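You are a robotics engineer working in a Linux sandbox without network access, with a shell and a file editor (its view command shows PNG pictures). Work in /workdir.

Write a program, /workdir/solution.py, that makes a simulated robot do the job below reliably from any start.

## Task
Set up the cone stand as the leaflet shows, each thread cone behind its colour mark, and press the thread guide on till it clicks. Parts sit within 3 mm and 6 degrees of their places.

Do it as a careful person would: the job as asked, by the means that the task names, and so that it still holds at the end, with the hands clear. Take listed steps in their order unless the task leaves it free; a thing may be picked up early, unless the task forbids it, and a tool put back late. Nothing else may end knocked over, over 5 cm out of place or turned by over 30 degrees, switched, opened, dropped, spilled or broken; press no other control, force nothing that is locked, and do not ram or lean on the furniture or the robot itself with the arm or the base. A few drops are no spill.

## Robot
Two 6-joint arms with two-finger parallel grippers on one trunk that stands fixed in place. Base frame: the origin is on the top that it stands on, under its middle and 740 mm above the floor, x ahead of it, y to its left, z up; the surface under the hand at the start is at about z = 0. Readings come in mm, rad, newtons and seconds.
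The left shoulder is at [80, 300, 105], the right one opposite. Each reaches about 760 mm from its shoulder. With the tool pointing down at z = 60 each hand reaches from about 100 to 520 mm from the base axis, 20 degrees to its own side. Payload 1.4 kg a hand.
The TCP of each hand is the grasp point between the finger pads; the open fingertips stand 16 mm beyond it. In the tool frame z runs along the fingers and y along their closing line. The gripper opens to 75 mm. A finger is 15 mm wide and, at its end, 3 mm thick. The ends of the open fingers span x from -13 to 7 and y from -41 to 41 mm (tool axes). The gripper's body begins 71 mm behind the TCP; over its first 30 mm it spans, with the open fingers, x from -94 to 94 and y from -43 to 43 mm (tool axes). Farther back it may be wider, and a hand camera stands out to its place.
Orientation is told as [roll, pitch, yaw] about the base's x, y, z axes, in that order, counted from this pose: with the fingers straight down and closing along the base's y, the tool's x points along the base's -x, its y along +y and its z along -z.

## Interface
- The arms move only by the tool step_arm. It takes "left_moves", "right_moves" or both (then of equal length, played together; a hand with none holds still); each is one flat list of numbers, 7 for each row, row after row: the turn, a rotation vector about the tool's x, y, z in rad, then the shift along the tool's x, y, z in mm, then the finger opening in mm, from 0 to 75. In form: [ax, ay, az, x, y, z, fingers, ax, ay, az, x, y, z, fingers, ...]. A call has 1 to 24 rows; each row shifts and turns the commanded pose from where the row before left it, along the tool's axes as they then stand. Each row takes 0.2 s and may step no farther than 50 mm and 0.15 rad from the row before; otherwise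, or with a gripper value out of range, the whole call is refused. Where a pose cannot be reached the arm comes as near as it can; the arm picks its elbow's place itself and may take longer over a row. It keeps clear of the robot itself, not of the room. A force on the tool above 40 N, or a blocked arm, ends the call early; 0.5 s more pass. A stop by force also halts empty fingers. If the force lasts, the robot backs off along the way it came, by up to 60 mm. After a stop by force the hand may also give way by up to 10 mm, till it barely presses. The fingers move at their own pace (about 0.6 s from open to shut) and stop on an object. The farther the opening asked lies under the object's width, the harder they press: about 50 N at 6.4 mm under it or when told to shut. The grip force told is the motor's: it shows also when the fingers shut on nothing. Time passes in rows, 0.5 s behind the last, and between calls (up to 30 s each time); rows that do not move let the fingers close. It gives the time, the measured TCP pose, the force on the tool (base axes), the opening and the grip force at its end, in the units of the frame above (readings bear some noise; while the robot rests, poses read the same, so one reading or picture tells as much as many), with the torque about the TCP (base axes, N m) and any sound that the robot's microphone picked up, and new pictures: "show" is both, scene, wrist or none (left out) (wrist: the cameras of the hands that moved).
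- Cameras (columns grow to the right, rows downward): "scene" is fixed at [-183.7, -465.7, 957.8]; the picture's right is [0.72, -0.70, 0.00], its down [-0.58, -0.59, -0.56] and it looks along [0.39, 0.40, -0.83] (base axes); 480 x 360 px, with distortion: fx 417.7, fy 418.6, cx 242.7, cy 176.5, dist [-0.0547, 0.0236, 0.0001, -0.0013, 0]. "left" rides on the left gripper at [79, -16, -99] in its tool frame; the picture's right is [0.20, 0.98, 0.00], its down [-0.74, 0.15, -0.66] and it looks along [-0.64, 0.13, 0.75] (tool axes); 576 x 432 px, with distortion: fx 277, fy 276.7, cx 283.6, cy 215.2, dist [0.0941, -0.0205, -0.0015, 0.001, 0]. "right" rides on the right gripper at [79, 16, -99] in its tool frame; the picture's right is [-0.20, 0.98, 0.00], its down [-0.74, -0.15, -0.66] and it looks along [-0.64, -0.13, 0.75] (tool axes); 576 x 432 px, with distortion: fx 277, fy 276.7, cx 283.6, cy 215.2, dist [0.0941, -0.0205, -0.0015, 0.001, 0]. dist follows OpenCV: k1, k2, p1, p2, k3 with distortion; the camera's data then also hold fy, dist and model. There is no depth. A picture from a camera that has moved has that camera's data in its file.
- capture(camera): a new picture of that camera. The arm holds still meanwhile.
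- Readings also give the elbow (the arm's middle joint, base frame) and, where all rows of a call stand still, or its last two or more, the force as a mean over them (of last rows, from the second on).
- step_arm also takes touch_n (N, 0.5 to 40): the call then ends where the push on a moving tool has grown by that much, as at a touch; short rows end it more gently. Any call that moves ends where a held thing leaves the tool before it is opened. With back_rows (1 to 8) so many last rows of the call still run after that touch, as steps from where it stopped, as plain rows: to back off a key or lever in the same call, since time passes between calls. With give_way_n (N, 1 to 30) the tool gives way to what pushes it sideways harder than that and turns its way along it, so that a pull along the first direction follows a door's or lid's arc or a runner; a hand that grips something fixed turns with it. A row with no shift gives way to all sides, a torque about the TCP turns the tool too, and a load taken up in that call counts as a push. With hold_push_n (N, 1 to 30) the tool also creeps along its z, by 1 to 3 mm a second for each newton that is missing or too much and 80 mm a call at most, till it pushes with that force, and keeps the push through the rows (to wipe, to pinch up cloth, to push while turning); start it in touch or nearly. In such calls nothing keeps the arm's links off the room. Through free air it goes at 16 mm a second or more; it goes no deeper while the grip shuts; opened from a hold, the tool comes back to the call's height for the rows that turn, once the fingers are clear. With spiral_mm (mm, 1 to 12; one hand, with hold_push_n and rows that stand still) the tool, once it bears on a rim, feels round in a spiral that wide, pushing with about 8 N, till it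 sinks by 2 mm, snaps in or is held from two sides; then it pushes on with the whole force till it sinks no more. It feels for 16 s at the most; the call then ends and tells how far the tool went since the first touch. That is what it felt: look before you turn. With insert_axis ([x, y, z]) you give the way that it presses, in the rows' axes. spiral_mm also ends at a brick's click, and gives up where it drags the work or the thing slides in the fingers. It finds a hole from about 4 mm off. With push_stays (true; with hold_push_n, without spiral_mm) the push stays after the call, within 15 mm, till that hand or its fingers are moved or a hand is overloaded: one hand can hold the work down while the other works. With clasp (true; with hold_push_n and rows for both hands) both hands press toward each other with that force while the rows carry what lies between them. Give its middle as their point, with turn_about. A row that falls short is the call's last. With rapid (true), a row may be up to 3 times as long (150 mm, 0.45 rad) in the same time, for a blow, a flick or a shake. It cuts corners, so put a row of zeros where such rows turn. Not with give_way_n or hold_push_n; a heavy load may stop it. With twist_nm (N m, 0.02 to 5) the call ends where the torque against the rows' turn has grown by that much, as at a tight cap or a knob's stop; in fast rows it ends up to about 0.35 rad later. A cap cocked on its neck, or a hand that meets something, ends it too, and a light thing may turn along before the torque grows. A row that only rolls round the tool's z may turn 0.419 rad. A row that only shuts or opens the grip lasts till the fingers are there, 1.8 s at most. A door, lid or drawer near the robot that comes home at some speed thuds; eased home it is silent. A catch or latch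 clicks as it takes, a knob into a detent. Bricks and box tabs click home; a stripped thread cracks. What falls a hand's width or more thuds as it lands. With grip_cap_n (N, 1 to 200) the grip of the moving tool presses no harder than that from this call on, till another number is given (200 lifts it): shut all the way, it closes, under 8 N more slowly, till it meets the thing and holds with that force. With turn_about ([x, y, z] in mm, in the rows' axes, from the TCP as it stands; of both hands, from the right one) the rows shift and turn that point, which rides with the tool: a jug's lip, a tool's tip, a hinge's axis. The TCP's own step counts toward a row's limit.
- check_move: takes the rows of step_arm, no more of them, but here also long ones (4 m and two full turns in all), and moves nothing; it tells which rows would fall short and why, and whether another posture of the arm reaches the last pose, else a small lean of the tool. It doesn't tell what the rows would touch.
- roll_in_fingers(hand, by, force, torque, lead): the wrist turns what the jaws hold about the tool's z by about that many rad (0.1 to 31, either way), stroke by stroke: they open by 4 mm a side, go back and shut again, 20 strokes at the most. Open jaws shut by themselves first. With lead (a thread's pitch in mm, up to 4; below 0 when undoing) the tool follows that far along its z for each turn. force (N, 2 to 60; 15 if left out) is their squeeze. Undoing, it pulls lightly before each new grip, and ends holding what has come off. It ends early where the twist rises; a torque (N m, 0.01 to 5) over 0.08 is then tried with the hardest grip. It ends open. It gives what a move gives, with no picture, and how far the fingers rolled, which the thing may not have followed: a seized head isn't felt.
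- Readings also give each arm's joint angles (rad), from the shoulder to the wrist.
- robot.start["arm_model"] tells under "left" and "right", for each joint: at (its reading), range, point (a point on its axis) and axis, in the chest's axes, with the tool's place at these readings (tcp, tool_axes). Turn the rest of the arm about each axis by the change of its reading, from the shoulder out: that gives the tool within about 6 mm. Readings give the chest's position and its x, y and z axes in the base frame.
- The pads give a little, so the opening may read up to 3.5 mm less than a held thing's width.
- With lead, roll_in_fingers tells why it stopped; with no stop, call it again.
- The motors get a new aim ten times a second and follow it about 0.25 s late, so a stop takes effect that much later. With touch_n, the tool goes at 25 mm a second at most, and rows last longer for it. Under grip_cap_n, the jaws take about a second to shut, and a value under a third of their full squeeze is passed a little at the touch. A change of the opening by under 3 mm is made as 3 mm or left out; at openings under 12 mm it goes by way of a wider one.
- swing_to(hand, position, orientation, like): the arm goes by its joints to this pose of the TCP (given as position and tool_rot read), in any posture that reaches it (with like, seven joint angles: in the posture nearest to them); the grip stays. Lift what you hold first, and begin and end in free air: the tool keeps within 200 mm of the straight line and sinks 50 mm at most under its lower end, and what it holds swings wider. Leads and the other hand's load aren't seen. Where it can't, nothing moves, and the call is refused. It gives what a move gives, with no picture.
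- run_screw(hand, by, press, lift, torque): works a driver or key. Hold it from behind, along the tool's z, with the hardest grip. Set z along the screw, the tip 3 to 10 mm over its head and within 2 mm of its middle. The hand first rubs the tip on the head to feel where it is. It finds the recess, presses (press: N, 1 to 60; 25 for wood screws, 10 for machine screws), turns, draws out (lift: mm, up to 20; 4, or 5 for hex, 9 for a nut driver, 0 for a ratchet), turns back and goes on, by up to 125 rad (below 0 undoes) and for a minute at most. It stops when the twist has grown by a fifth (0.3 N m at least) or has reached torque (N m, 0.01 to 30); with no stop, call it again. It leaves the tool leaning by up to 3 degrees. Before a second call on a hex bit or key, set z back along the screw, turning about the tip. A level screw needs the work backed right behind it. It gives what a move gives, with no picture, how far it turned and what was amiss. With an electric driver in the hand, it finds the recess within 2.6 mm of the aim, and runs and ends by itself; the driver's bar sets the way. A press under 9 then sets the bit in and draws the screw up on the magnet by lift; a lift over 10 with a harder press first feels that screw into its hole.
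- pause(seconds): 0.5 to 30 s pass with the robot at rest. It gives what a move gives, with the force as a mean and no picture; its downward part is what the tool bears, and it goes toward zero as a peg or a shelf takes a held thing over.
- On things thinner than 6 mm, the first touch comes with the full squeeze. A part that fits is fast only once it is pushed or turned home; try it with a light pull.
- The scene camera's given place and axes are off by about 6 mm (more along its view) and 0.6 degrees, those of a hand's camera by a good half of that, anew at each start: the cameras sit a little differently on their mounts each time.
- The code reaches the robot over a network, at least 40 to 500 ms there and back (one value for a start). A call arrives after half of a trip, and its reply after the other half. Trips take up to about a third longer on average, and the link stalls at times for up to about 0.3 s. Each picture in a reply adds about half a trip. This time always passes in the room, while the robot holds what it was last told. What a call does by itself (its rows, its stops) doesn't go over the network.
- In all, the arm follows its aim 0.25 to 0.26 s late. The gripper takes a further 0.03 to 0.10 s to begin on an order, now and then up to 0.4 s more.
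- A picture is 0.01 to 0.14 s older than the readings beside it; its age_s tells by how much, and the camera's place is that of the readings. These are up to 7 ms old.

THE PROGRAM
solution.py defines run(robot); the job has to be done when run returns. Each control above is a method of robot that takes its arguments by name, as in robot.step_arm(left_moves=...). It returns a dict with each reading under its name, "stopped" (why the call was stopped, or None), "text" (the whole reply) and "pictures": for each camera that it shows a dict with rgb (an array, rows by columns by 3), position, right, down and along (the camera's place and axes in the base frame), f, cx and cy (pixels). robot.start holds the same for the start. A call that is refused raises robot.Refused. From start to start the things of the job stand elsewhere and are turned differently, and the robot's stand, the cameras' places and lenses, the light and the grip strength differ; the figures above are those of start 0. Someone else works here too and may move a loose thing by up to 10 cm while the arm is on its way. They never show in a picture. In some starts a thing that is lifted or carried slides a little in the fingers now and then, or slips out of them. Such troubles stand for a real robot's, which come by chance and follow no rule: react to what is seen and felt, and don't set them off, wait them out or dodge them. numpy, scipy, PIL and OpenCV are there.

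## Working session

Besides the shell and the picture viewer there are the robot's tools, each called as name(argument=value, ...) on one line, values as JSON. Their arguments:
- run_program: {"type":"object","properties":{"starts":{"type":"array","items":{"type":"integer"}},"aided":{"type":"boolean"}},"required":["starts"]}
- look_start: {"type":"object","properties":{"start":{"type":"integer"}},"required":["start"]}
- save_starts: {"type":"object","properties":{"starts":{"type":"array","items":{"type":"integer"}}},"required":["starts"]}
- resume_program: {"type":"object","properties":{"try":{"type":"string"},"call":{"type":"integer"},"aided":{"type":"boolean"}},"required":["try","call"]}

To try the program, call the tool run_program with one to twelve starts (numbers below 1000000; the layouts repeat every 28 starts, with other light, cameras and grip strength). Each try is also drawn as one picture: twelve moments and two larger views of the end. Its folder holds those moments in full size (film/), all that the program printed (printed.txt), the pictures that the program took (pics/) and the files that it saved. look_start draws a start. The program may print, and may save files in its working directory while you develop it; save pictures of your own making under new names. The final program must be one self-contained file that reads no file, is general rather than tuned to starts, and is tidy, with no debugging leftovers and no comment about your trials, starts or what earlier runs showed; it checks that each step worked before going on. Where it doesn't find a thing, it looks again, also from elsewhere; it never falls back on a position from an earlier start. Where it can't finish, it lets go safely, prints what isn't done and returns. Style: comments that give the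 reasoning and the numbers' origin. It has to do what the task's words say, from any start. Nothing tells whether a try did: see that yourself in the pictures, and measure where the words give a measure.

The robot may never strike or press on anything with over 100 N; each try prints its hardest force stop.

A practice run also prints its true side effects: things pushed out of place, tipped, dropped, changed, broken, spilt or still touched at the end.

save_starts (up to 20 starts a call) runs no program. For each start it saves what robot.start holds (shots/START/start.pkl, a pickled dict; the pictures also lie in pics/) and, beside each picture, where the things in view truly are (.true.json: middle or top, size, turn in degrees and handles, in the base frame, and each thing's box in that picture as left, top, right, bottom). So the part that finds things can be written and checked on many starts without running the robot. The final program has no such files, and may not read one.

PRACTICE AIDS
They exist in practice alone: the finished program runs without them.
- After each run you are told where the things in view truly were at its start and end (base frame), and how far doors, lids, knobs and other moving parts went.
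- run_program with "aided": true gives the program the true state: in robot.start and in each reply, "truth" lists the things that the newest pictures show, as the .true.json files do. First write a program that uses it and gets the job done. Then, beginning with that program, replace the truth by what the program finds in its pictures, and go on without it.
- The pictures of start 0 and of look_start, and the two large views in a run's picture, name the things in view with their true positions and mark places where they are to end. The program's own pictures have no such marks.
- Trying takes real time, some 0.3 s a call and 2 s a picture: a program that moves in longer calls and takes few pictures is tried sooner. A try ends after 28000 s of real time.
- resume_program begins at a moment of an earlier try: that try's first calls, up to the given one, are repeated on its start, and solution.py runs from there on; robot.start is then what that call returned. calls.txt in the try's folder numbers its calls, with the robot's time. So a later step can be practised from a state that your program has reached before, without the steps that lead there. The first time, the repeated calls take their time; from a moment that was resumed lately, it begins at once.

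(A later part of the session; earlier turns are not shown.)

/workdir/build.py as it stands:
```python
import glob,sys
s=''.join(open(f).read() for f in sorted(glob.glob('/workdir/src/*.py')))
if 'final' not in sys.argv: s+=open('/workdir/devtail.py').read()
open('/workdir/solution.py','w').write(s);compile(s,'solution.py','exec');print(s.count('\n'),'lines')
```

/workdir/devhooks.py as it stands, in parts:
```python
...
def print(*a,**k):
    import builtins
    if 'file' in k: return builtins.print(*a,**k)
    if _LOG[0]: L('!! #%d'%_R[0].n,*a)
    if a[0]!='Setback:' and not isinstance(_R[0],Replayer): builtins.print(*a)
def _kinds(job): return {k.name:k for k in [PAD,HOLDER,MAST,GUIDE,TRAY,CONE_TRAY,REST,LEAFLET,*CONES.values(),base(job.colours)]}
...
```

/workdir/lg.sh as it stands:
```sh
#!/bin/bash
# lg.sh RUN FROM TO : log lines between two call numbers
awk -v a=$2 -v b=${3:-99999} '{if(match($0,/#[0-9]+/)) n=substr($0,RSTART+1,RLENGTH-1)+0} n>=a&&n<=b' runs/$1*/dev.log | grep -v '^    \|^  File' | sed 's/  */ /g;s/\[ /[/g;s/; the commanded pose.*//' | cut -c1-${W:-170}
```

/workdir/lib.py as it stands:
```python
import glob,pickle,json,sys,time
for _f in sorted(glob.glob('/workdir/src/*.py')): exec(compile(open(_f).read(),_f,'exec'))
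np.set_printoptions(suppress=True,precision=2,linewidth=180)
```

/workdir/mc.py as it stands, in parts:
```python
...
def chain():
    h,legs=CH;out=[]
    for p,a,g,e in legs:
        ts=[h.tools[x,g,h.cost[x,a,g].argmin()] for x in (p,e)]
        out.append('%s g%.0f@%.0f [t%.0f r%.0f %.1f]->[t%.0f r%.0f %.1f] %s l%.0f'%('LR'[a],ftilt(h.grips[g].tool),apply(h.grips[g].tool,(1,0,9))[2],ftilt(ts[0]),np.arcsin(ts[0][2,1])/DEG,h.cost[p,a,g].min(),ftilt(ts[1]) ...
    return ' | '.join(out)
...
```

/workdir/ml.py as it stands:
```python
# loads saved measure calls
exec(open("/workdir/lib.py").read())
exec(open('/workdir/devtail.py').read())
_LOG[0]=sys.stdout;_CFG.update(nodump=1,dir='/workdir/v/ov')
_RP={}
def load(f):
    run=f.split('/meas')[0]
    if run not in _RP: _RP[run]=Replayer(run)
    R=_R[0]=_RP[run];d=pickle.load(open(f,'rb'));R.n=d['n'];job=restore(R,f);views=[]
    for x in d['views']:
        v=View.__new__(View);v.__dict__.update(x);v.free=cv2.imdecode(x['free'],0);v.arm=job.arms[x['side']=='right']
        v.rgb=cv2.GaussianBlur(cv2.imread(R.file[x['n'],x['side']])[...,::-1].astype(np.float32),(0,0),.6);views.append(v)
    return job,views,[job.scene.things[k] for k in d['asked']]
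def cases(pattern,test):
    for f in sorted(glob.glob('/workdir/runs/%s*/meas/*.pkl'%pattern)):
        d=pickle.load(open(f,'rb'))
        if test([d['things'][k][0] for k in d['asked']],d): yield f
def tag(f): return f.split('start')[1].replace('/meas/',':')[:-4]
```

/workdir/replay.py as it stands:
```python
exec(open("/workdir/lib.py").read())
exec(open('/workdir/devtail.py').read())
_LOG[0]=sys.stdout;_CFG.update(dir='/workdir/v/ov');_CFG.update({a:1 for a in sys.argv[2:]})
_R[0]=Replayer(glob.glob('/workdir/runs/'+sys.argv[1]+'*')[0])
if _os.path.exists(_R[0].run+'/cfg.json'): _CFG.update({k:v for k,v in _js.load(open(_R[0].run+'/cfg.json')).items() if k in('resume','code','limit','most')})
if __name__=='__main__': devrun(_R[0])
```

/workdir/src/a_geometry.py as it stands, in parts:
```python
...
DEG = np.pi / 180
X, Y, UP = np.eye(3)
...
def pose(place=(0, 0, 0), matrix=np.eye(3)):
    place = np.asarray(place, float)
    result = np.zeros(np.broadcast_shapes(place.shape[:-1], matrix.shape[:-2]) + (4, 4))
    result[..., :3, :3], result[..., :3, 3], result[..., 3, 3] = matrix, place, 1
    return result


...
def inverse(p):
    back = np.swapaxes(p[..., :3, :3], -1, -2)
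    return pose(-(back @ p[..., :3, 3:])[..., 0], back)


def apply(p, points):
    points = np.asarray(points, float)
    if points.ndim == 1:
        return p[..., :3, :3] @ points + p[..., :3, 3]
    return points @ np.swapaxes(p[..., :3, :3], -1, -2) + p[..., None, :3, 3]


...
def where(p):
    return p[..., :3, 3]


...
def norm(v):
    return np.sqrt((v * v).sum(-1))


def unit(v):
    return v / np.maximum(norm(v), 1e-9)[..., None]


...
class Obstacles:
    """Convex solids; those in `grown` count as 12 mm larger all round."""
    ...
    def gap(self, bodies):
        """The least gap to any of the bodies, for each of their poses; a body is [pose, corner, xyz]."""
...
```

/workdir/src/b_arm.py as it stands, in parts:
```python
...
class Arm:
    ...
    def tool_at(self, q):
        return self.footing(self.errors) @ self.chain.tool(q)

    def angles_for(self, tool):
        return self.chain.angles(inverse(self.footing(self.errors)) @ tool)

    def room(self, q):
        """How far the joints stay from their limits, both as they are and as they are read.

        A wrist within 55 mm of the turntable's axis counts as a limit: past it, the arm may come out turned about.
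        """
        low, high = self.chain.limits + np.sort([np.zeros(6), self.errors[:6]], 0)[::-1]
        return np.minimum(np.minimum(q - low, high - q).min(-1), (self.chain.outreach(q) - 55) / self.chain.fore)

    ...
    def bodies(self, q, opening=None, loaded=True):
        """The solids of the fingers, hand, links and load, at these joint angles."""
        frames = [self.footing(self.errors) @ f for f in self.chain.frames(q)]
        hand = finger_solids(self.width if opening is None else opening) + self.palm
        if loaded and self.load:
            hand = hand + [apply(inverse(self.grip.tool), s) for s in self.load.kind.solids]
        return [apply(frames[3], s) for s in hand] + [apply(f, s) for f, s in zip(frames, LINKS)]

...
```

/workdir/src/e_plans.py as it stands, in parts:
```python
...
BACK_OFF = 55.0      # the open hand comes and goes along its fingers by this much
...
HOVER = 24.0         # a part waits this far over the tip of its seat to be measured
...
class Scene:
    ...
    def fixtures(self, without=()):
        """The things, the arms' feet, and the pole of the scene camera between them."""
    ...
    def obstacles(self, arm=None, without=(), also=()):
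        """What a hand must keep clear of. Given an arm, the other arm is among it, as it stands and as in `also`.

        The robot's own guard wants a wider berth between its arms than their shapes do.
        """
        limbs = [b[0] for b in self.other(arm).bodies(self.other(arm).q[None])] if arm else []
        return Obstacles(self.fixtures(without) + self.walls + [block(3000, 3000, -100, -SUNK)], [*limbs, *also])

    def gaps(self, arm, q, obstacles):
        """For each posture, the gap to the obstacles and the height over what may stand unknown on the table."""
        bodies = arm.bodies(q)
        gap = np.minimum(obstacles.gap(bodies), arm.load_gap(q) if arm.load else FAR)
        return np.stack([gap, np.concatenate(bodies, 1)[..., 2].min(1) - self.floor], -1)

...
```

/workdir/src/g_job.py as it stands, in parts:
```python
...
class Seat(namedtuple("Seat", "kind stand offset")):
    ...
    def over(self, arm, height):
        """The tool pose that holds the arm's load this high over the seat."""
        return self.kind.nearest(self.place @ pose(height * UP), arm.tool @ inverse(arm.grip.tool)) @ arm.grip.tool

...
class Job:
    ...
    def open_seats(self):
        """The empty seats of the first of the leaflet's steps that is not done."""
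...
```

```bash
cd /workdir && cat > t.py <<'EOF'
exec(open('ml.py').read())
job,views,ths=load('/workdir/runs/025_start130/meas/494.pkl')
sc=job.scene;l,r=job.arms
print('limits',(r.chain.limits/DEG).round(), (l.chain.limits/DEG).round(), r.chain.upper,r.chain.fore,r.chain.hand,r.chain.shoulder,r.chain.wrist, r.chain.foot)
seat=job.open_seats()[0];print(where(seat.place))
kind=seat.kind
arm,watcher=l,r
tip=apply(seat.place,(kind.depth+HOVER/2)*UP);seated=seat.over(arm,0)
way=arm.angles_for(np.array([seat.over(arm,kind.depth/2),seated,seated@pose(-BACK_OFF*UP)]))
also=[s for b in arm.bodies(way,loaded=False) for s in b]
obs=sc.obstacles(watcher,also=also)
rng=np.random.default_rng(0)
q=rng.uniform(*watcher.chain.limits,(600000,6));q=q[watcher.room(q)>0.025]
cams=watcher.tool_at(q)@watcher.mount
c=apply(inverse(cams),tip);d=norm(c);aside=np.arctan2(c[:,0],c[:,2])/DEG;down=np.arctan2(-c[:,1],c[:,2])/DEG
ok=(c[:,2]>0)&(abs(aside)<38)&(down>0)&(down<30)&(d<420)&(d>110)
q,d,aside,down,cams=q[ok],d[ok],aside[ok],down[ok],cams[ok];print(len(q))
g=sc.gaps(watcher,q,obs).min(1);ok=g>10
q,d,aside,down,cams,g=q[ok],d[ok],aside[ok],down[ok],cams[ok],g[ok];print(len(q))
limbs=[b[0] for b in arm.bodies(arm.q[None],loaded=False)]
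screens=Obstacles(sc.fixtures()+limbs);eyes=where(cams)
free=screens.gap([np.stack([eyes,tip+35*unit(eyes-tip)],1)])>0
tools=watcher.tool_at(q)
for k in np.argsort(d):
    if free[k]: print((q[k]/DEG).round(),'d %.0f aside %.0f down %.0f gap %.0f'%(d[k],aside[k],down[k],g[k]),eyes[k].round(),'tilt %.0f'%(np.arctan2(-tools[k,2,0],-tools[k,2,2])/DEG),'roll %.0f'%(np.arcsin(tools[k,2,1])/DEG))
EOF
python3 t.py | head -70
```

```text
!! #494 limits [[-148. -178.   17. -164.  -88. -118.]
 [ 173.   28.  161.   12.   88.  118.]] [[-173. -178.   17. -164.  -88. -118.]
 [ 148.   28.  161.   12.   88.  118.]] 264.00721260793557 252.2976213499321 (0.012778795327061193+74.05608768583842j) (19.98123127242589-105j) [ -44.1    0.  -166.2] [  60. -300.    0.]
!! #494 [ 173.8 -247.5   20.7]Traceback (most recent call last):
  File "/workdir/t.py", line 5, in <module>
    seat=job.open_seats()[0];print(where(seat.place))
                             ~~~~~^^^^^^^^^^^^^^^^^^^
  File "<string>", line 41, in print
ValueError: The truth value of an array with more than one element is ambiguous. Use a.any() or a.all()
```

```bash
cd /workdir && sed -i "s/    if a\[0\]!='Setback:' and not isinstance(_R\[0\],Replayer): builtins.print(\*a)/    if not isinstance(_R[0],Replayer) and a[0]!='Setback:': builtins.print(*a)/" devhooks.py devtail.py && grep -n "Setback" devtail.py devhooks.py build.py lib.py; sed -i 's/print(/L(/g' t.py; python3 t.py | head -70
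```

```text
devhooks.py:41:    if not isinstance(_R[0],Replayer) and a[0]!='Setback:': builtins.print(*a)
limits [[-148. -178.   17. -164.  -88. -118.]
 [ 173.   28.  161.   12.   88.  118.]] [[-173. -178.   17. -164.  -88. -118.]
 [ 148.   28.  161.   12.   88.  118.]] 264.00721260793557 252.2976213499321 (0.012778795327061193+74.05608768583842j) (19.98123127242589-105j) [ -44.1    0.  -166.2] [  60. -300.    0.]
[ 173.8 -247.5   20.7]
1204
12
[ -37. -117.  113.    7.  -11.   -7.] d 171 aside 27 down 24 gap 10 [  78. -295.  231.] tilt -0 roll 11
[-66. -84. 124.   3. -56.  19.] d 192 aside -35 down 11 gap 14 [ 182. -371.  243.] tilt -65 roll 21
[ -62. -113.  122.    4.  -40.   49.] d 196 aside -28 down 10 gap 14 [ 205. -315.  278.] tilt -39 roll 16
[ -60. -105.  117.    5.  -39.   37.] d 198 aside -29 down 17 gap 18 [ 201. -326.  276.] tilt -40 roll 18
[ -54. -110.  123.   -1.  -35.   73.] d 198 aside -30 down 2 gap 18 [ 257. -336.  253.] tilt -37 roll -1
[-47. -87. 109.   2. -22.  70.] d 205 aside -37 down 16 gap 12 [ 305. -354.  213.] tilt -29 roll -14
[ -25. -107.  106.    2.   -7.  -54.] d 219 aside 37 down 7 gap 12 [ 110. -417.  220.] tilt 6 roll 4
[-45. -88. 108.   9. -54.  29.] d 228 aside -35 down 4 gap 13 [ 233. -338.  297.] tilt -56 roll 24
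[138. -83. 121.   8.  43. -45.] d 233 aside 37 down 22 gap 11 [  26. -140.  241.] tilt -60 roll 10
[-54. -77. 107.  10. -34.  82.] d 258 aside -25 down 1 gap 16 [ 329. -427.  199.] tilt -40 roll -34
[-110.  -93.  121.    9.  -19.   93.] d 296 aside -30 down 1 gap 14 [ 121. -531.  162.] tilt -18 roll -39
```

```bash
cd /workdir && for x in "120 105 135" "120 545 600" "128 420 470" "129 170 205" "133 140 175" "133 560 615" "136 80 110" "138 105 135"; do set -- $x; echo "=== $1"; W=170 ./lg.sh 025_start$1 $2 $3; done
```

```text
=== 120
 see #107 v1 pad d[-0. -1.5 0.3] 0.8deg s0.92 n57 at [253.9 232.6 13.1] 
 appr #111 short 0.0 miss [-1. 0.6 -0.3] [-0. 0. -0.1] F [1.0, 0.4, 1.1]
 grip #112 49.6 4.5
 #113 l 6r [259.1 244.2 32.2] F [-1.1, 0.1, 0.6] w 50.0 1.8 stopped in row 1 (left hand): the held thing left the tool
 #114 l 6r [259.2 244.1 36.7] F [1.6, -0.1, 0.4] w 49.6 0.0 stopped in row 2 (left hand): the held thing left the tool
!! #114 Setback: the left arm stopped in row 2 (left hand): the held thing left the tool
 see #118 v1 pad d[-0.7 1.5 -2.9] 0.6deg s1.00 n67 at [252.4 234.2 34.7] 
 watcher True 1.2s
 see #124 v2 base d[3. 1.5 -0.5] 0.2deg s0.95 n314 | pad d[-0.1 0.1 0. ] 0.3deg s0.92 n60 rel [54.2 -1.1 111.5] [-0. -0.5] 
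 appr #128 short 0.0 miss [0.1 0.1 -0. ] [0.1 -0.2 0.2] F [-2.6, 4.1, -2.4]
 see #130 v2 base d[1.4 0.7 -0.1] 0.2deg s0.95 n325 | pad d[0.1 -0.1 -0. ] 0.3deg s0.95 n63 rel [54.4 -1.5 96.7] [-0.3 0.2] 
 appr #135 short 0.0 miss [0.3 0.2 -0.6] [0.2 0.1 -0.1] F [-3.4, 6.2, -3.2]
=== 120
 appr #546 short 0.0 miss [-0.1 -1.3 0.2] [-0.1 -0. -0.2] F [0.0, 0.1, 0.4]
 grip #547 4.1 58.0
 see #549 v1 guide d[-0. -2.6 -0.1] 2.2deg s0.83 n63 at [419.9 -121.2 34.6] 
 watcher True 0.5s
 see #554 v2 base d[2.2 1.2 2.2] 0.3deg s0.91 n299 | guide d[0.2 0.4 0.1] 3.1deg s0.80 n107 rel [-0.3 0.3 232.2] [2.9 -2. ] 
 see #557 v2 base d[-0.2 -0.1 -0.2] 0.0deg s0.90 n298 | guide d[-0.2 -0.3 0.5] 0.7deg s0.74 n103 rel [1.4 -2.2 233.2] [0.3 -0.2] 
 appr #560 short 0.0 miss [0.6 -0.2 0.8] [-0.1 0.4 0.1] F [-0.1, -0.7, -0.7]
 see #562 v2 base d[0.1 -0.4 -0. ] 0.1deg s0.91 n310 | guide d[-0. -0.1 0.1] 0.4deg s0.73 n102 rel [-1.4 -0.2 222.3] [-0.2 -0.2] 
 appr #564 short 0.0 miss [0. -0.3 1.2] [0.2 -0.3 -0.1] F [0.5, 1.0, 0.6]
 sink #567 15.2 of 18.2 F [0.4, 2.1, 11.0]
 see #569 v2 base d[-2.9 1.5 -2.9] 1.0deg s0.80 n282 | guide d[-8.4 -4.5 6.1] 15.0deg s0.71 n95 rel [3.3 2.5 206.4] [-7.6 4.3] SLIPFIT
 NOT ENTERED
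 see #572 v2 base d[2.1 -1.9 3.3] 1.4deg s0.89 n310 | guide d[0.5 0.6 -1.3] 3.1deg s0.81 n112 rel [-1.5 -2.4 206.3] [-9.1 13.1] 
!! #572 Setback: the thread guide is far off its line
 see #576 v1 guide d[-0.4 -0.2 0.4] 0.3deg s0.78 n61 at [263.7 -104. 232.8] 
 watcher True 0.4s
 see #583 v2 base d[0.9 -0.1 -0.5] 0.8deg s0.91 n299 | guide d[-0.1 0. 0. ] 0.6deg s0.88 n114 rel [2.1 -3.7 232. ] [0.6 0.9] 
 appr #585 short 0.0 miss [0.4 -0. 0.3] [0.2 0.3 0. ] F [-0.3, 2.2, 2.1]
 see #587 v2 base d[-0.3 -0.1 -0.1] 0.1deg s0.93 n294 | guide d[0.2 0.1 -0.1] 0.5deg s0.83 n111 rel [-1. 0.4 221.4] [-0.2 -0.8] 
 appr #591 short 0.0 miss [-0.1 0.4 1. ] [-0.1 -0. 0.1] F [1.0, -0.6, -2.6]
 sink #592 17.7 of 18.0 F [1.9, 3.5, 1.9]
 see #594 v2 base d[0. -0.5 0.4] 0.4deg s0.89 n287 | guide d[-0.1 -0.2 0.1] 0.1deg s0.86 n111 rel [-0.6 -0.5 194.3] [0.1 0.4] 
 sink #595 4.1 of 7.3 F [0.5, 0.0, 0.2]
 see #599 v2 base d[-0.2 1.3 1. ] 0.4deg s0.85 n242 | guide d[0.8 0.6 1.5] 0.9deg s0.83 n136 rel [-0.2 0. 190.5] [0.5 0.2] 
=== 128
 see #423 v1 cone d[0.2 1.3 0.7] 0.2deg s1.00 n102 at [335.8 -556. 8.5] 
 appr #428 short 0.0 miss [0.5 0.1 0.1] [-0. 0.1 -0.1] F [-0.6, 0.3, 0.9]
 grip #429 44.6 21.3
 see #431 v1 cone d[-0.2 0.3 0.4] 0.3deg s0.71 n82 at [335.6 -552.6 35.2] 
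 #432 r 24r [362.1 -421.2 178. ] F [0.2, 0.2, -0.1] w 10.8 0.0 stopped in row 12 (right hand): the held thing left the tool
!! #432 Setback: the right arm stopped in row 12 (right hand): the held thing left the tool
stock #453 5 views 2s missing []
== #453 1163s blue thread cone [232. -471. 9.] -> [132. 0. 20.] right cost 0.0 tilt 18 1.6s
 see #457 v1 cone d[-0.8 1.9 -0.9] 0.4deg s0.93 n95 at [231.3 -468.7 8.3] 
 appr #461 short 0.0 miss [-1.2 0.6 -0.8] [0.1 0.4 0.1] F [0.6, -0.6, 0.6]
 grip #462 44.6 21.3
 see #464 v1 cone d[-0.1 0.3 0.2] 0.1deg s0.73 n82 at [230.8 -468.3 37.5] 
 watcher True 0.1s
 see #470 v2 base d[-1.5 1. 2.4] 0.4deg s0.92 n135 | cone d[-0.2 0.1 -0.1] 0.2deg s0.75 n125 rel [133.4 -2.3 105. ] [-0.2 -0.3] 
=== 129
 sink #170 55.3 of 62.8 F [0.7, -0.5, 7.1]
 see #174 v2 base d[0.1 0. 0.6] 0.1deg s0.89 n430 | pad d[0.4 -0.5 0.1] 0.3deg s0.97 n85 rel [-53.4 0.3 11.6] [0.3 0.2] 
== #174 482s felt pad [317. 245. 12.] -> [-132. 0. 12.] left cost 1.1 tilt 18 0.1s
 see #180 v1 pad d[1.7 0.1 -0.6] 0.5deg s0.97 n61 at [318.3 245.2 11.5] 
 appr #184 short 0.0 miss [0.6 -0.8 0. ] [0. -0.1 -0.1] F [-0.6, 1.4, 1.0]
 grip #185 46.8 4.9
 see #187 v1 pad d[-5.3 0.7 -16.9] 15.7deg s0.40 n30 at [313.7 245.8 22.8] FAIL SLIPFIT
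!! #187 Setback: the felt pad is not where it was
=== 133
 see #143 v1 pad d[-1.3 -0.1 0.3] 0.6deg s0.93 n56 at [262. 100.3 12.1] 
 appr #150 short 0.0 miss [-0.7 0.2 -0.2] [0. 0.2 0.1] F [0.8, 0.1, 0.7]
 grip #151 47.0 7.0
 #152 l 6r [268.6 88.2 49. ] F [0.9, 0.8, -1.0] w 48.7 0.2 stopped in row 3 (left hand): the held thing left the tool
!! #152 Setback: the left arm stopped in row 3 (left hand): the held thing left the tool
 #154 l 4r [266.8 87.9 50.5] F [1.1, -0.1, -0.8] w 48.7 0.1 stopped in row 1 (left hand): the held thing left the tool
!! #154 Setback: the left arm stopped in row 1 (left hand): the held thing left the tool
=== 133
 appr #561 short 0.0 miss [0.5 -0.3 0.8] [-0.1 -0.1 -0.1] F [-0.8, 1.2, 0.2]
 grip #562 7.2 39.5
 watcher True 0.1s
 see #569 v2 base d[0.2 -0.2 1. ] 0.2deg s0.90 n522 | mast d[1. -0.8 0. ] 0.9deg s0.76 n80 rel [-1.9 4.4 61.5] [-0.5 -0.7] 
 appr #571 short 0.0 miss [-1.2 -0.9 -2.1] [0.3 0.3 0.1] F [-1.4, 2.7, -2.3]
 watcher True 0.5s
 see #575 v3 base d[0.3 0.5 -0.2] 0.1deg s0.90 n845 | mast d[-0.1 0.3 -0.5] 0.1deg s0.80 n137 rel [0.3 -1.4 50.6] [0.2 0.4] 
 appr #578 short 0.0 miss [-0.1 0.4 -0.5] [-0.1 -0.2 0. ] F [1.7, -1.2, 0.3]
 sink #579 15.9 of 16.5 F [1.9, -1.1, 0.8]
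 see #581 v2 base d[0.1 -0.2 -0.4] 0.2deg s0.95 n489 | mast d[0.1 -0.1 0. ] 0.1deg s0.83 n74 rel [-0. -0.1 26.7] [0.2 0.2] 
 sink #583 5.5 of 17.7 F [0.5, 0.0, 6.9]
!! #583 Setback: the mast sticks on its way down
 watcher True 0.1s
 see #592 v2 base d[0.9 0. 0.6] 0.2deg s0.85 n491 | mast d[-0. 2.6 -1.1] 1.1deg s0.79 n114 rel [-0.8 -0.7 65.2] [0.6 -0.2] 
 appr #595 short 0.0 miss [0. -0.4 -0.4] [0.1 -0.3 0. ] F [-0.4, -2.2, -0.9]
 watcher True 0.5s
 see #599 v3 base d[1.2 1.5 0.6] 0.1deg s0.85 n799 | mast d[-0.3 0.4 -6.6] 0.1deg s0.81 n184 rel [1.9 -1.3 45.3] [-0.2 0.2] 
 appr #600 short 0.0 miss [0.1 0.4 0.7] [-0.2 -0.1 0. ] F [0.8, -0.8, 0.5]
 sink #601 17.5 of 17.7 F [1.1, -2.3, 0.4]
 see #603 v2 base d[0.1 -0.3 -0.8] 0.1deg s0.89 n467 | mast d[0.1 -0.4 0. ] 0.0deg s0.78 n91 rel [-0.6 -0.1 26.9] [0.1 0.1] 
 sink #605 12.7 of 17.9 F [0.3, -0.4, 4.1]
 see #609 v2 base d[-0.4 0.1 -0.1] 0.1deg s0.89 n458 | mast d[-0.7 0.3 -1.2] 0.3deg s0.76 n135 rel [-0.2 -0.2 10.9] [0.1 -0.3] 
== #609 1465s thread guide [413. -113. 10.] -> [0. 0. 190.] right cost 0.5 tilt 25 0.1s
=== 136
 see #82 v2 base d[-1.9 -0.1 0.7] 0.2deg s0.91 n296 | pad d[0.3 -0.2 -0.1] 0.3deg s0.61 n32 rel [132.6 5.1 111.7] [-0.5 -0.4] 
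 appr #84 short 0.0 miss [-0.9 -0.1 -2.1] [0.1 0.4 0. ] F [-0.9, 0.9, -0.3]
 see #86 v2 base d[1.9 -0.3 -1. ] 0.2deg s0.94 n335 | pad d[-0.4 1.8 0.3] 1.7deg s0.63 n38 rel [129.7 -2.4 96. ] [1.8 -0.7] 
 appr #92 short 0.0 miss [1.2 0.3 -2.4] [-0.1 0.1 -0.1] F [3.3, -6.2, 0.6]
 sink #93 13.7 of 14.6 F [0.8, -0.6, 1.1]
 see #95 v2 base d[0.1 1. -0.7] 0.1deg s0.94 n329 | pad d[-0.7 0.2 0.4] 0.7deg s0.38 n25 rel [131.8 -0.3 71.8] [0.4 0.7] FAIL SLIPFIT
!! #95 Setback: the felt pad is not where it was
 see #99 v1 pad d[-0. 0.1 0.1] 0.9deg s0.58 n30 at [272.1 -229.5 110.1] SLIPFIT
 watcher True 1.1s
 see #104 v2 base d[-1.4 -1.2 1.3] 0.3deg s0.93 n364 | pad d[-0. -0.2 0. ] 0.2deg s0.97 n63 rel [130.6 2. 105.5] [0.1 0.1] 
 appr #106 short 0.0 miss [0. 0.6 -0.5] [0.1 0.1 0.1] F [0.6, -2.1, -0.3]
 see #108 v2 base d[0.1 0.3 0.2] 0.1deg s0.94 n384 | pad d[0. -0.1 -0. ] 0.2deg s0.96 n61 rel [131.2 0.4 96. ] [-0.2 0.3] 
=== 138
 see #108 v1 pad d[-1. 2.1 1.7] 0.6deg s0.84 n53 at [285.6 172. 12.5] 
 appr #112 short 0.0 miss [-0.7 -0.4 -1. ] [-0.1 0.3 -0.2] F [-0.3, -2.1, 0.5]
 grip #113 50.1 12.0
 #114 r 6r [278.3 178.9 38.4] F [0.3, 0.3, -1.3] w 50.1 2.2 stopped in row 1 (right hand): the held thing left the tool
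 #115 r 6r [277.5 177.4 45. ] F [-0.5, -2.1, -0.7] w 49.0 1.0 stopped in row 3 (right hand): the held thing left the tool
!! #115 Setback: the right arm stopped in row 3 (right hand): the held thing left the tool
 see #119 v1 pad d[-2.1 -2.7 -4.8] 1.5deg s0.83 n50 at [282.2 166.5 34.2] 
 #120 r 24r [347.6 -40.1 191. ] F [0.0, -0.4, -0.3] w 48.7 0.0 stopped in row 21 (right hand): the held thing left the tool
!! #120 Setback: the right arm stopped in row 21 (right hand): the held thing left the tool
```

```bash
cd /workdir && W=200 ./lg.sh 025_start128 432 560 | grep -v appr | head -50; cat sq.py; cat calls.py
```

```text
 #432 r 24r [362.1 -421.2 178. ] F [0.2, 0.2, -0.1] w 10.8 0.0 stopped in row 12 (right hand): the held thing left the tool
!! #432 Setback: the right arm stopped in row 12 (right hand): the held thing left the tool
stock #453 5 views 2s missing []
== #453 1163s blue thread cone [232. -471. 9.] -> [132. 0. 20.] right cost 0.0 tilt 18 1.6s
 see #457 v1 cone d[-0.8 1.9 -0.9] 0.4deg s0.93 n95 at [231.3 -468.7 8.3] 
 grip #462 44.6 21.3
 see #464 v1 cone d[-0.1 0.3 0.2] 0.1deg s0.73 n82 at [230.8 -468.3 37.5] 
 watcher True 0.1s
 see #470 v2 base d[-1.5 1. 2.4] 0.4deg s0.92 n135 | cone d[-0.2 0.1 -0.1] 0.2deg s0.75 n125 rel [133.4 -2.3 105. ] [-0.2 -0.3] 
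 see #474 v2 base d[-0.2 0.2 -0.2] 0.2deg s0.91 n133 | cone d[0. -0. -0.1] 0.1deg s0.72 n118 rel [130.9 -0.4 96.5] [0.1 0.1] 
 sink #479 18.0 of 17.6 F [0.0, 0.1, 0.5]
 see #481 v2 base d[0.4 -0.4 -0.1] 0.1deg s0.90 n135 | cone d[0.2 -0. 0. ] 0.1deg s0.72 n119 rel [131.2 -2.2 70.1] [-0.1 -0.1] 
 sink #482 51.4 of 53.1 F [0.5, 0.7, 1.6]
 see #486 v2 base d[0.6 0.3 -1.8] 0.4deg s0.97 n165 | cone d[1.3 0. -1.3] 1.1deg s0.92 n151 rel [132.3 0.8 20.1] [-0.2 -0.6] 
== #486 1228s red thread cone [364. -476. 36.] -> [54. 0. 20.] right cost 9.6 tilt 24 RELAY [110. -61. 31.] 1.5s
 see #492 v1 cone d[-1.3 1.9 1.3] 0.7deg s0.83 n40 at [362.6 -473.9 37.6] 
 grip #497 47.4 21.3
 see #499 v1 cone d[-0.2 0.3 0.8] 1.0deg s0.64 n27 at [360.1 -472.8 71.6] 
 sink #506 10.2 of 19.0 F [-0.7, -2.9, 11.2]
 set down #508 [110. -61. 28.]
 see #509 v1 cone d[0.5 0.2 3.3] 4.0deg s0.67 n30 at [113.3 -97.1 27.9] 
== #509 1288s red thread cone [113. -97. 28.] -> [54. 0. 20.] left cost 6.0 tilt 49 RELAY [114. 94. 79.] 0.6s
 see #517 v1 cone d[-2.2 0.1 0.5] 0.4deg s1.00 n88 at [111.2 -97. 28.5] 
 grip #522 45.0 21.3
 see #524 v1 cone d[-0.4 1.3 -0.5] 0.4deg s0.93 n80 at [111.2 -91.2 59. ] 
 sink #531 9.5 of 17.8 F [0.2, 1.5, 6.4]
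 set down #533 [115. 96. 76.]
 see #534 v1 cone d[1.3 3.6 1.1] 4.0deg s0.99 n99 at [105.8 82.6 2.3] 
== #534 1350s red thread cone [106. 83. 2.] -> [54. 0. 20.] right cost 0.1 tilt 25 0.1s
 see #541 v1 cone d[2.5 -1.1 -1.1] 0.8deg s0.91 n95 at [108.2 81.5 1.2] 
 grip #546 44.6 21.2
 see #548 v1 cone d[0.2 0.5 0.3] 0.2deg s0.75 n85 at [108.5 77.3 35.5] 
 watcher True 0.3s
 see #555 v2 base d[-0.3 -0.8 0.5] 0.3deg s0.92 n351 | cone d[-0.1 0.2 -0.5] 0.6deg s0.76 n118 rel [50.4 -0.9 106.4] [0.5 0.5] 
 see #559 v2 base d[0.2 -0.2 0.1] 0.1deg s0.92 n360 | cone d[0. -0. 0.] 0.1deg s0.77 n119 rel [55.7 -0.4 96.4] [-0. 0.1] 
import sys;sys.argv=['x','016']
exec(open('/workdir/replay.py').read().replace("__name__=='__main__'","0"))
V=[];pic=Eyes.picture
def p2(self,arm):
    v=pic(self,arm);V.append((v,arm.tool,arm.width,[t for t in self.scene.things]));return v
Eyes.picture=p2;_LOG[0]=open('/dev/null','w');devrun(_R[0]);_LOG[0]=sys.stdout
ims=[]
for v,tool,w,things in V:
    pad0=min([t for t in things if t.kind is PAD],key=lambda t:norm(where(t.place)-(251,146,13)))
    P=about(UP,yaw_of(tool@DOWNWARD),where(pad0.place)+UP*(30 if v is V[-1][0] else 0));others=[t for t in things if t is not pad0]
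    best=[]
    for a in (29.5,):
      for b in np.arange(24,30.6,.5):
        S=(a/29.5,b/29.5,1)
        k=Kind('p','dark',[PAD.solids[0]*S],[Outline(lathe((29.5,.7),(29.5,7.3))*S,DARK,greyer=1.5),Outline(lathe((3.5,8))*S,DARK,facing=UP,weight=1 if v is V[-1][0] else 1e-6)],turns=24)
        t=_fit([v],[Thing(k,P,spread(1,3))],others,(10,6,4,3,2,2))[0];best.append((t.support,a,b,t,apply(inverse(tool),apply(t.place,4*UP))))
    print('w',w);[print('   b %.1f s %.2f n%d'%(b,s,t.count),where(t.place).round(1),'tool',c.round(1),'l%.1f'%(lean_of(t.place)/DEG)) for s,a,b,t,c in best if s>max(x[0] for x in best)-.06]
    ims.append(zoom([v],max(best,key=lambda x:x[0])[3],others,290)[0])
cv2.imwrite('v/a.png',np.vstack([np.hstack(ims[:4]),np.hstack((ims[4:]+[ims[0]*0])[:4])]))
# calls.py RUN FROM TO : the moves between two calls
import pickle,sys,glob,numpy as np
np.set_printoptions(suppress=True,precision=1,linewidth=200)
f=open(glob.glob('/workdir/runs/'+sys.argv[1]+'/calls.pkl')[0],'rb')
try:
    while 1:
        n,m,k,d=pickle.load(f)
        if int(sys.argv[2])<=n<=int(sys.argv[3]) and m=='step_arm':
            h='left' if 'left_moves' in k else 'right';r=np.reshape(k[h+'_moves'],(-1,7))
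            print(n,h[0],'%dr'%len(r),'%.1fmm'%np.linalg.norm(r[:,3:6].sum(0)),np.array(d[h+'_position']),np.degrees(d[h+'_tool_rot']).round(0),'F',d[h+'_force'],'w',d[h+'_opening'],d[h+'_gripper_force'],(d['stopped'] or '')[:60],d.get('heard',''))
except EOFError: pass
```

```bash
cd /workdir && cat > t.py <<'EOF'
import pickle,glob,numpy as np
for run in sorted(glob.glob('runs/025*')):
    f=open(run+'/calls.pkl','rb');calls=[]
    try:
        while 1: calls.append(pickle.load(f))
    except EOFError: pass
    for i,(n,m,k,d) in enumerate(calls):
        if m=='step_arm' and k.get('grip_cap_n')==12:
            h='left' if 'left_moves' in k else 'right';out=[]
            for n2,m2,k2,d2 in calls[i:i+30]:
                if m2=='step_arm' and h+'_moves' in k2:
                    if k2[h+'_moves'][6]!=49: break
                    out.append('%.1f/%.1f%s'%(d2[h+'_opening'],d2[h+'_gripper_force'],'*' if d2['stopped'] and 'left the' in d2['stopped'] else ''))
            print(run[-3:],n,h[0],' '.join(out[:9]))
EOF
python3 t.py
```

```text
120 75 r 48.5/3.5* 48.5/4.7 48.5/4.2 48.5/4.1 48.5/4.4 48.5/4.1 48.5/4.2 48.5/3.9 48.5/4.1
120 112 l 49.6/4.5 50.0/1.8* 49.6/0.0* 48.8/4.2 48.8/4.6 48.8/4.3 48.8/4.9 48.8/4.6 48.8/4.9
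120 156 l 49.6/8.0 48.8/4.8* 48.8/4.4 48.8/4.4 48.8/4.2 48.8/4.1 48.8/4.4 48.8/4.1 48.8/4.6
120 192 l 48.8/4.7* 48.8/4.2 48.8/4.5 48.8/4.2 48.8/4.2 48.8/4.2 48.8/4.5 48.8/4.2 48.8/4.6
126 71 r 49.0/4.3* 49.0/4.1 49.0/4.2 49.0/4.3 49.0/4.2 49.0/4.2 49.0/4.3 49.0/3.9 49.0/4.1
126 107 r 49.3/8.2 48.6/4.4* 48.6/4.0 48.6/4.5 48.6/4.3 48.6/4.5 48.6/4.5 48.6/4.6 48.6/4.7
126 142 r 48.2/4.1* 48.2/3.9 48.2/4.2 48.2/4.3 48.2/5.2 48.2/4.0 48.2/3.9 48.2/3.8 48.2/4.4
126 179 l 49.7/11.9 48.2/5.0* 48.2/4.5 48.2/4.3 48.4/4.7 48.4/4.6 48.4/4.9 48.4/4.2 48.2/4.5
128 75 r 48.4/6.6 48.0/4.1* 48.0/4.7 48.0/4.0 48.0/4.1 48.0/5.0 48.0/4.9 48.0/5.2 48.0/4.8
128 112 r 47.7/4.0* 48.0/4.5 48.0/4.3 48.0/5.1 48.0/5.0 48.0/5.1 48.0/4.7 48.0/5.0 48.0/4.8
128 148 l 48.0/4.5* 48.0/4.7* 48.0/4.6 48.0/4.8 48.0/5.0 48.0/4.9 48.0/5.1 48.0/4.1 48.0/4.8
128 182 l 47.7/3.9* 48.0/5.0 48.0/4.5 48.0/4.2 48.0/4.8 48.0/4.9 48.0/4.6 48.0/4.6 48.0/4.8
129 73 r 49.4/9.2 48.4/4.6* 48.4/4.3 48.4/4.8 48.4/4.5 48.4/4.2 48.4/4.5 48.4/4.2 48.4/4.3
129 112 r 49.2/9.1 48.2/5.1* 48.2/4.7 48.2/4.4 48.2/4.5 48.2/5.4 48.2/4.2 48.2/4.3 48.2/4.7
129 150 l 48.4/7.2 47.8/4.8* 47.8/4.5 47.8/4.6 47.8/4.8 47.8/4.9 47.8/4.6 47.8/4.5 47.8/4.9
129 185 l 46.8/4.9* 49.8/0.1 49.8/0.0
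129 217 l 49.4/4.2 49.4/4.4 49.4/3.7 49.4/3.7 49.4/4.1 49.4/3.8 49.4/4.2 49.4/4.9 49.4/3.6
130 71 r 49.0/3.9 49.0/4.4* 49.0/3.5 49.0/4.4 49.0/4.5 49.0/3.6 49.0/4.4 49.0/3.6 49.0/3.7
130 121 l 49.3/4.5 49.3/3.6 49.3/4.8 49.3/3.7 49.3/4.3 49.3/3.7 49.3/4.4 49.3/4.3 49.3/4.3
130 147 l 49.6/11.2 48.6/4.0* 48.6/4.6 48.6/4.7 48.6/4.4 48.6/4.5 48.6/4.5 48.6/4.5 48.6/4.7
130 182 l 47.9/4.6* 47.9/4.6 47.9/5.3 47.9/5.3 47.9/4.9 47.9/5.5 47.9/5.5 47.9/5.0 47.9/5.7
131 78 r 49.2/3.3* 49.5/4.2 49.5/4.0 49.5/3.7 49.5/3.7 49.5/4.0 49.5/4.8 49.5/3.6 49.5/3.9
131 130 r 50.2/10.1 49.0/3.6* 49.0/3.9 49.0/3.5 49.0/4.7 49.0/4.4 49.0/4.3 49.0/3.7 49.0/3.9
131 169 l 50.8/9.7 49.8/4.1 49.8/4.3 49.8/3.9 49.8/4.8 49.8/4.5 49.8/4.1 49.8/4.2 49.8/4.1
131 206 l 49.5/4.2 49.5/4.1 49.5/3.9 49.5/4.8 49.5/4.0 49.5/4.0 49.5/4.1 49.5/4.1 49.5/3.6
132 72 r 49.3/8.9 48.6/4.1* 48.6/4.0 48.6/4.3 48.6/4.1 48.6/4.4 48.6/4.5 48.6/4.4 48.6/4.3
132 107 l 49.0/3.7* 49.0/4.5 49.0/3.6 49.0/3.8 49.0/3.5 49.0/4.0 49.0/3.5 49.0/4.0 49.0/3.6
132 144 l 49.7/3.3 49.7/2.9 49.7/3.6 49.7/3.3 49.7/3.7 49.7/3.9 49.7/3.4 49.7/3.9 49.7/3.9
132 182 l 50.8/12.6 49.3/3.9 49.3/4.5 49.3/3.9 49.3/4.4 49.3/4.0 49.3/4.0 49.3/4.1 49.3/3.7
133 77 r 48.1/4.2* 48.1/4.9 48.1/4.8 48.1/4.4 48.1/4.2 48.1/4.6 48.1/4.7 48.1/4.6 48.1/4.4
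133 115 r 48.7/4.3* 48.7/4.3 48.7/4.2 48.7/4.1 48.7/3.8 48.7/4.0 48.7/3.6 48.7/4.3 48.7/5.2
133 151 l 47.0/7.0* 48.7/0.2* 49.0/1.5 48.7/0.1* 48.7/0.0
133 185 r 49.3/7.0 48.7/4.3* 48.7/4.2 48.7/4.5 48.7/4.3 48.7/4.6 48.7/4.7 48.7/4.6 48.7/4.0
133 220 l 49.0/4.5* 49.0/3.8 49.0/4.7 49.0/4.2 49.0/4.1 49.0/4.3 49.0/4.6 49.0/4.0 49.0/4.7
135 79 r 49.3/8.6 48.3/4.1* 48.3/4.2 48.3/5.0 48.3/5.0 48.6/4.8 48.3/4.7 48.3/4.8 48.3/4.3
135 116 r 50.3/12.0 48.6/4.1* 48.6/4.7 48.6/3.9 48.6/4.0 48.6/4.7 48.6/4.6 48.6/4.4 48.6/4.2
135 153 r 49.0/4.2 49.0/4.2* 49.0/3.7 49.0/4.4 49.0/4.1 49.0/3.8 49.0/4.1 49.0/4.4 49.0/3.5
135 187 l 48.6/3.4* 48.6/4.4 48.6/4.5 48.6/4.4 48.6/4.0 48.6/4.4 48.6/4.5 48.6/4.2 48.6/4.2
136 74 l 50.2/8.3 49.4/3.6 49.4/3.9 49.4/3.9 49.4/4.0 49.4/3.9 49.4/3.4 49.4/4.0 49.4/3.4
136 130 l 50.5/11.4 48.9/4.4* 48.9/3.4 48.9/4.3 48.9/3.7 48.9/4.2 48.9/4.2 48.9/4.2 48.9/3.7
136 172 r 48.9/3.4 48.9/4.2* 48.9/4.3 48.9/4.1 48.9/4.1 48.9/4.1 48.9/3.8 48.9/3.9 48.9/4.0
136 211 l 48.6/4.6* 48.6/4.4 48.6/4.7 48.6/5.0 48.6/4.6 48.3/4.5 48.3/4.6 48.3/5.1 48.3/4.4
138 76 r 50.1/12.1 48.7/3.8* 48.7/4.7 48.7/4.1 48.7/4.1 48.7/5.1 48.7/3.9 48.7/4.2 48.7/3.7
138 113 r 50.1/12.0 50.1/2.2* 49.0/1.0* 49.6/3.4 49.6/3.1 48.7/0.0* 48.7/0.1
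138 152 r 49.0/3.7 49.0/4.1* 49.0/4.3 49.0/4.2 49.0/3.2 49.0/4.1 49.0/3.9 49.0/3.8 49.0/2.8
138 187 l 49.3/4.5 49.3/4.4 49.3/4.2 49.3/3.5 49.3/3.6 49.3/4.5 49.3/4.3 49.3/4.0 49.3/3.8
138 222 l 47.9/4.7* 47.9/5.4 47.9/4.8 47.9/4.8 47.9/5.6 47.9/5.1 47.9/5.1 47.9/5.6 47.9/5.5
139 81 r 49.9/10.4 48.6/3.6* 48.6/4.6 48.6/4.9 48.6/4.1 48.6/4.6 48.6/4.5 48.6/4.1 48.6/3.8
139 119 r 48.4/4.3* 48.4/4.6 48.4/4.8 48.4/4.1 48.4/4.3 48.4/4.9 48.4/4.4 48.4/4.7 48.4/4.2
139 157 r 49.9/9.1 48.8/3.9* 48.8/4.2 48.8/4.5 48.8/4.2 48.8/4.5 48.8/4.4 48.8/4.6 48.8/3.7
139 195 l 49.7/4.7 49.7/4.6 49.5/3.9 49.5/4.4 49.5/3.5 49.5/4.3 49.5/4.4 49.5/4.5 49.5/3.4
```

```bash
cd /workdir && python3 ovm.py 3 0.8 025_start129:180 025_start129:187 025_start138:108 025_start138:119 025_start120:107 025_start120:118; W=260 ./lg.sh 025_start129 187 215 | head -8; W=260 ./lg.sh 025_start133 154 180 | head; W=260 ./lg.sh 025_start138 120 150 | head -8; grep -h -A1 '^stock' runs/025_start129/dev.log runs/025_start133/dev.log runs/025_start138/dev.log | cut -c1-330; python3 calls.py 025_start129 180 190; python3 calls.py 025_start133 146 156; python3 calls.py 025_start138 110 121
```

```text
 see #187 v1 pad d[-5.3 0.7 -16.9] 15.7deg s0.40 n30 at [313.7 245.8 22.8] FAIL SLIPFIT
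!! #187 Setback: the felt pad is not where it was
stock #206 5 views 1s missing []
== #206 569s felt pad [317. 244. 12.] -> [-132. 0. 12.] left cost 1.2 tilt 17 0.1s
 see #212 v1 pad d[0.5 3.3 0.2] 0.6deg s1.00 n64 at [317.4 246.9 11.8] 
 #154 l 4r [266.8 87.9 50.5] F [1.1, -0.1, -0.8] w 48.7 0.1 stopped in row 1 (left hand): the held thing left the tool
!! #154 Setback: the left arm stopped in row 1 (left hand): the held thing left the tool
stock #177 6 views 2s missing []
== #177 543s felt pad [259. 103. 13.] -> [-54. 0. 12.] right cost 0.9 tilt 24 0.1s
 see #180 v1 pad d[-0.4 1.8 -1.2] 0.6deg s0.82 n50 at [258.3 104.8 12.1] 
 #120 r 24r [347.6 -40.1 191. ] F [0.0, -0.4, -0.3] w 48.7 0.0 stopped in row 21 (right hand): the held thing left the tool
!! #120 Setback: the right arm stopped in row 21 (right hand): the held thing left the tool
stock #143 6 views 2s missing []
== #143 446s felt pad [356. -34. -2.] -> [54. 0. 12.] right cost 2.7 tilt 24 0.1s
 see #147 v1 pad d[1.9 0.4 1.2] 0.5deg s0.71 n29 at [358. -33.7 -1.1] 
stock #61 17 views 13s missing []
    pad tray [315 170   3] l0; green cone [ 259 -532   60] l0; red cone [ 353 -554   60] l0; blue cone [ 283 -438   59] l0; yellow cone [ 376 -462   59] l0; base [ 249 -176    7] l0; pad [242 246  16] l1; pad [240 169  15] l0; pad [239  93  16] l0; pad [317 245  16] l0; mast [389  92 105] l0; holder [418 179  27] l2 s0.92; holde
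--
stock #206 5 views 1s missing []
    pad tray [314 168   3] l0; green cone [ 259 -532   60] l0; red cone [ 353 -554   60] l0; blue cone [ 280 -437   61] l1; yellow cone [ 376 -462   59] l0; base [ 249 -176    8] l0; mast [391  88 105] l0; holder [417 177  28] l3 s0.92; holder [307  60  28] l2 s0.87; holder [438 233  26] l18 s0.81; holder [315 167  27] l2 s0.89;
--
stock #65 19 views 15s missing []
    pad tray [336 180   3] l0; green cone [ 278 -509   59] l0; red cone [ 376 -515   58] l0; blue cone [ 284 -414   60] l0; yellow cone [ 381 -420   59] l1; base [ 294 -155    7] l0; pad [260 252  16] l0; pad [262 177  15] l0; pad [263 100  16] l0; pad [337 253  16] l0; mast [413 103 105] l0; holder [357 171  27] l1 s0.89; holde
--
stock #177 6 views 2s missing []
    pad tray [335 179   4] l0; green cone [ 278 -509   59] l0; red cone [ 376 -515   58] l0; blue cone [ 284 -414   60] l0; yellow cone [ 381 -420   59] l1; base [ 295 -154    7] l0; pad [337 253  16] l0; mast [412 104 105] l0; holder [357 171  27] l1 s0.89; holder [432 194  26] l1 s0.86; holder [434 274  27] l1 s0.93; holder [3
--
stock #319 6 views 2s missing []
    pad tray [333 181   3] l0; green cone [ 278 -509   59] l0; red cone [ 376 -515   58] l0; blue cone [ 284 -414   60] l0; yellow cone [ 381 -420   59] l1; base [ 295 -154    7] l0; mast [409 106 105] l0; holder [428 194  28] l1 s0.86; holder [431 273  28] l1 s0.93; guide [ 414 -113   23] l4 s0.97; cone tray [ 329 -465    4] l0
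--
stock #64 19 views 14s missing []
    pad tray [361 162   3] l0; green cone [ 324 -568   59] l0; blue cone [ 331 -472   59] l1; yellow cone [ 426 -480   60] l0; red cone [ 421 -573   59] l0; base [ 283 -169    7] l0; pad [294 242  16] l1; pad [287 170  15] l0; pad [278  92  17] l2; pad [370 236  17] l1; mast [429  79 106] l0; holder [350 125  27] l1 s0.91; holde
--
stock #143 6 views 2s missing []
    pad tray [358 161   3] l0; green cone [ 324 -568   59] l0; blue cone [ 331 -472   59] l1; yellow cone [ 426 -480   60] l0; red cone [ 421 -573   59] l0; base [ 284 -168    7] l0; pad [294 242  16] l1; pad [370 236  17] l1; mast [429  79 106] l0; holder [352 127  27] l2 s0.91; holder [445 230  29] l3 s0.85; holder [438 155  2
181 l 10r 32.1mm [293.1 258.   53.6] [  1. -13. -19.] F [0.9, 0.1, 1.8] w 68.8 0.1  
182 l 6r 16.4mm [300.1 255.9  38.6] [  1. -14. -19.] F [-0.4, 0.6, 0.6] w 68.8 0.1  
183 l 3r 8.1mm [300.8 256.2  31.4] [  1. -14. -19.] F [0.3, 0.2, 0.9] w 68.8 0.0  
184 l 2r 4.5mm [303.3 254.7  26.8] [  1. -14. -19.] F [-0.6, 1.4, 1.0] w 68.8 0.1  
185 l 3r 0.0mm [302.3 254.9  25.6] [  1. -14. -19.] F [0.2, -0.4, 1.2] w 46.8 4.9 stopped in row 3 (left hand): the held thing left the tool;  
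186 l 6r 28.6mm [303.4 255.2  53.7] [  1. -14. -19.] F [3.0, 0.1, -0.3] w 49.8 0.1  
188 l 3r 0.0mm [303.5 255.4  54.2] [  1. -14. -19.] F [0.6, 0.1, 0.0] w 49.8 0.0  
189 l 3r 0.0mm [303.6 255.4  54.2] [  1. -14. -19.] F [-0.1, 0.2, -0.7] w 70.8 0.1  
190 l 7r 54.8mm [287.1 259.4 105.1] [  1. -14. -19.] F [0.0, -0.9, -1.1] w 70.8 0.0  
146 l 3r 7.4mm [268.4  88.5  43.3] [ -0. -29. -46.] F [0.5, 0.3, 0.3] w 69.0 0.0  
147 l 2r 3.9mm [268.   87.9  38.8] [ -1. -28. -46.] F [-0.8, 2.7, 1.1] w 69.0 0.0  
148 l 2r 2.9mm [272.   85.8  40.7] [ -0. -29. -46.] F [1.7, -2.8, 1.0] w 69.0 0.1  
149 l 1r 2.0mm [270.1  84.6  40.4] [ -0. -29. -46.] F [2.3, -0.4, -0.9] w 69.0 0.0  
150 l 1r 2.0mm [269.5  86.8  40.1] [ -0. -29. -46.] F [0.8, 0.1, 0.7] w 69.0 0.0  
151 l 3r 0.0mm [269.6  87.2  40.5] [ -1. -29. -46.] F [-0.4, -0.1, -1.0] w 47.0 7.0 stopped in row 3 (left hand): the held thing left the tool;  
152 l 6r 28.5mm [268.6  88.2  49. ] [ -0. -28. -46.] F [0.9, 0.8, -1.0] w 48.7 0.2 stopped in row 3 (left hand): the held thing left the tool;  
153 l 3r 0.0mm [269.2  86.9  49.3] [ -1. -29. -46.] F [0.8, -0.8, 0.2] w 49.0 1.5  
154 l 4r 19.5mm [266.8  87.9  50.5] [ -1. -28. -46.] F [1.1, -0.1, -0.8] w 48.7 0.1 stopped in row 1 (left hand): the held thing left the tool;  
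155 l 3r 0.0mm [266.9  88.1  50.2] [ -1. -28. -46.] F [0.8, 0.3, -0.3] w 48.7 0.0  
156 l 3r 0.0mm [266.9  88.1  50.2] [ -1. -28. -46.] F [-0.2, 0.2, -0.3] w 70.8 0.0  
110 r 5r 15.1mm [275.1 176.8  48.6] [  1. -26.  58.] F [-0.6, -2.1, 0.2] w 68.6 0.1  
111 r 3r 7.9mm [276.3 178.9  42.4] [  1. -26.  58.] F [-0.3, 0.9, 0.8] w 68.6 0.2  
112 r 2r 4.6mm [277.4 179.2  36.7] [  1. -25.  58.] F [-0.3, -2.1, 0.5] w 68.6 0.1  
113 r 3r 0.0mm [278.4 179.   36.4] [  1. -25.  58.] F [0.0, -0.5, -0.3] w 50.1 12.0  
114 r 6r 27.7mm [278.3 178.9  38.4] [  0. -25.  58.] F [0.3, 0.3, -1.3] w 50.1 2.2 stopped in row 1 (right hand): the held thing left the tool; 
115 r 6r 25.7mm [277.5 177.4  45. ] [  0. -25.  58.] F [-0.5, -2.1, -0.7] w 49.0 1.0 stopped in row 3 (right hand): the held thing left the tool; 
116 l 3r 0.0mm [179.1 440.3 222.3] [  0. -30.  48.] F [0.0, -1.0, -0.3] w 75.0 0.1  
117 r 3r 0.0mm [277.6 177.3  44.9] [  0. -25.  58.] F [0.0, 0.5, -0.8] w 49.6 3.4  
118 r 4r 19.2mm [277.8 176.7  62.8] [  0. -25.  58.] F [-0.6, -2.3, -0.8] w 49.6 3.1  
120 r 24r 301.1mm [347.6 -40.1 191. ] [ -4. -31.  64.] F [0.0, -0.4, -0.3] w 48.7 0.0 stopped in row 21 (right hand): the held thing left the tool thud
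121 l 3r 0.0mm [179.1 440.3 222.3] [  0. -30.  48.] F [1.0, -0.3, -0.9] w 75.0 0.1  
```

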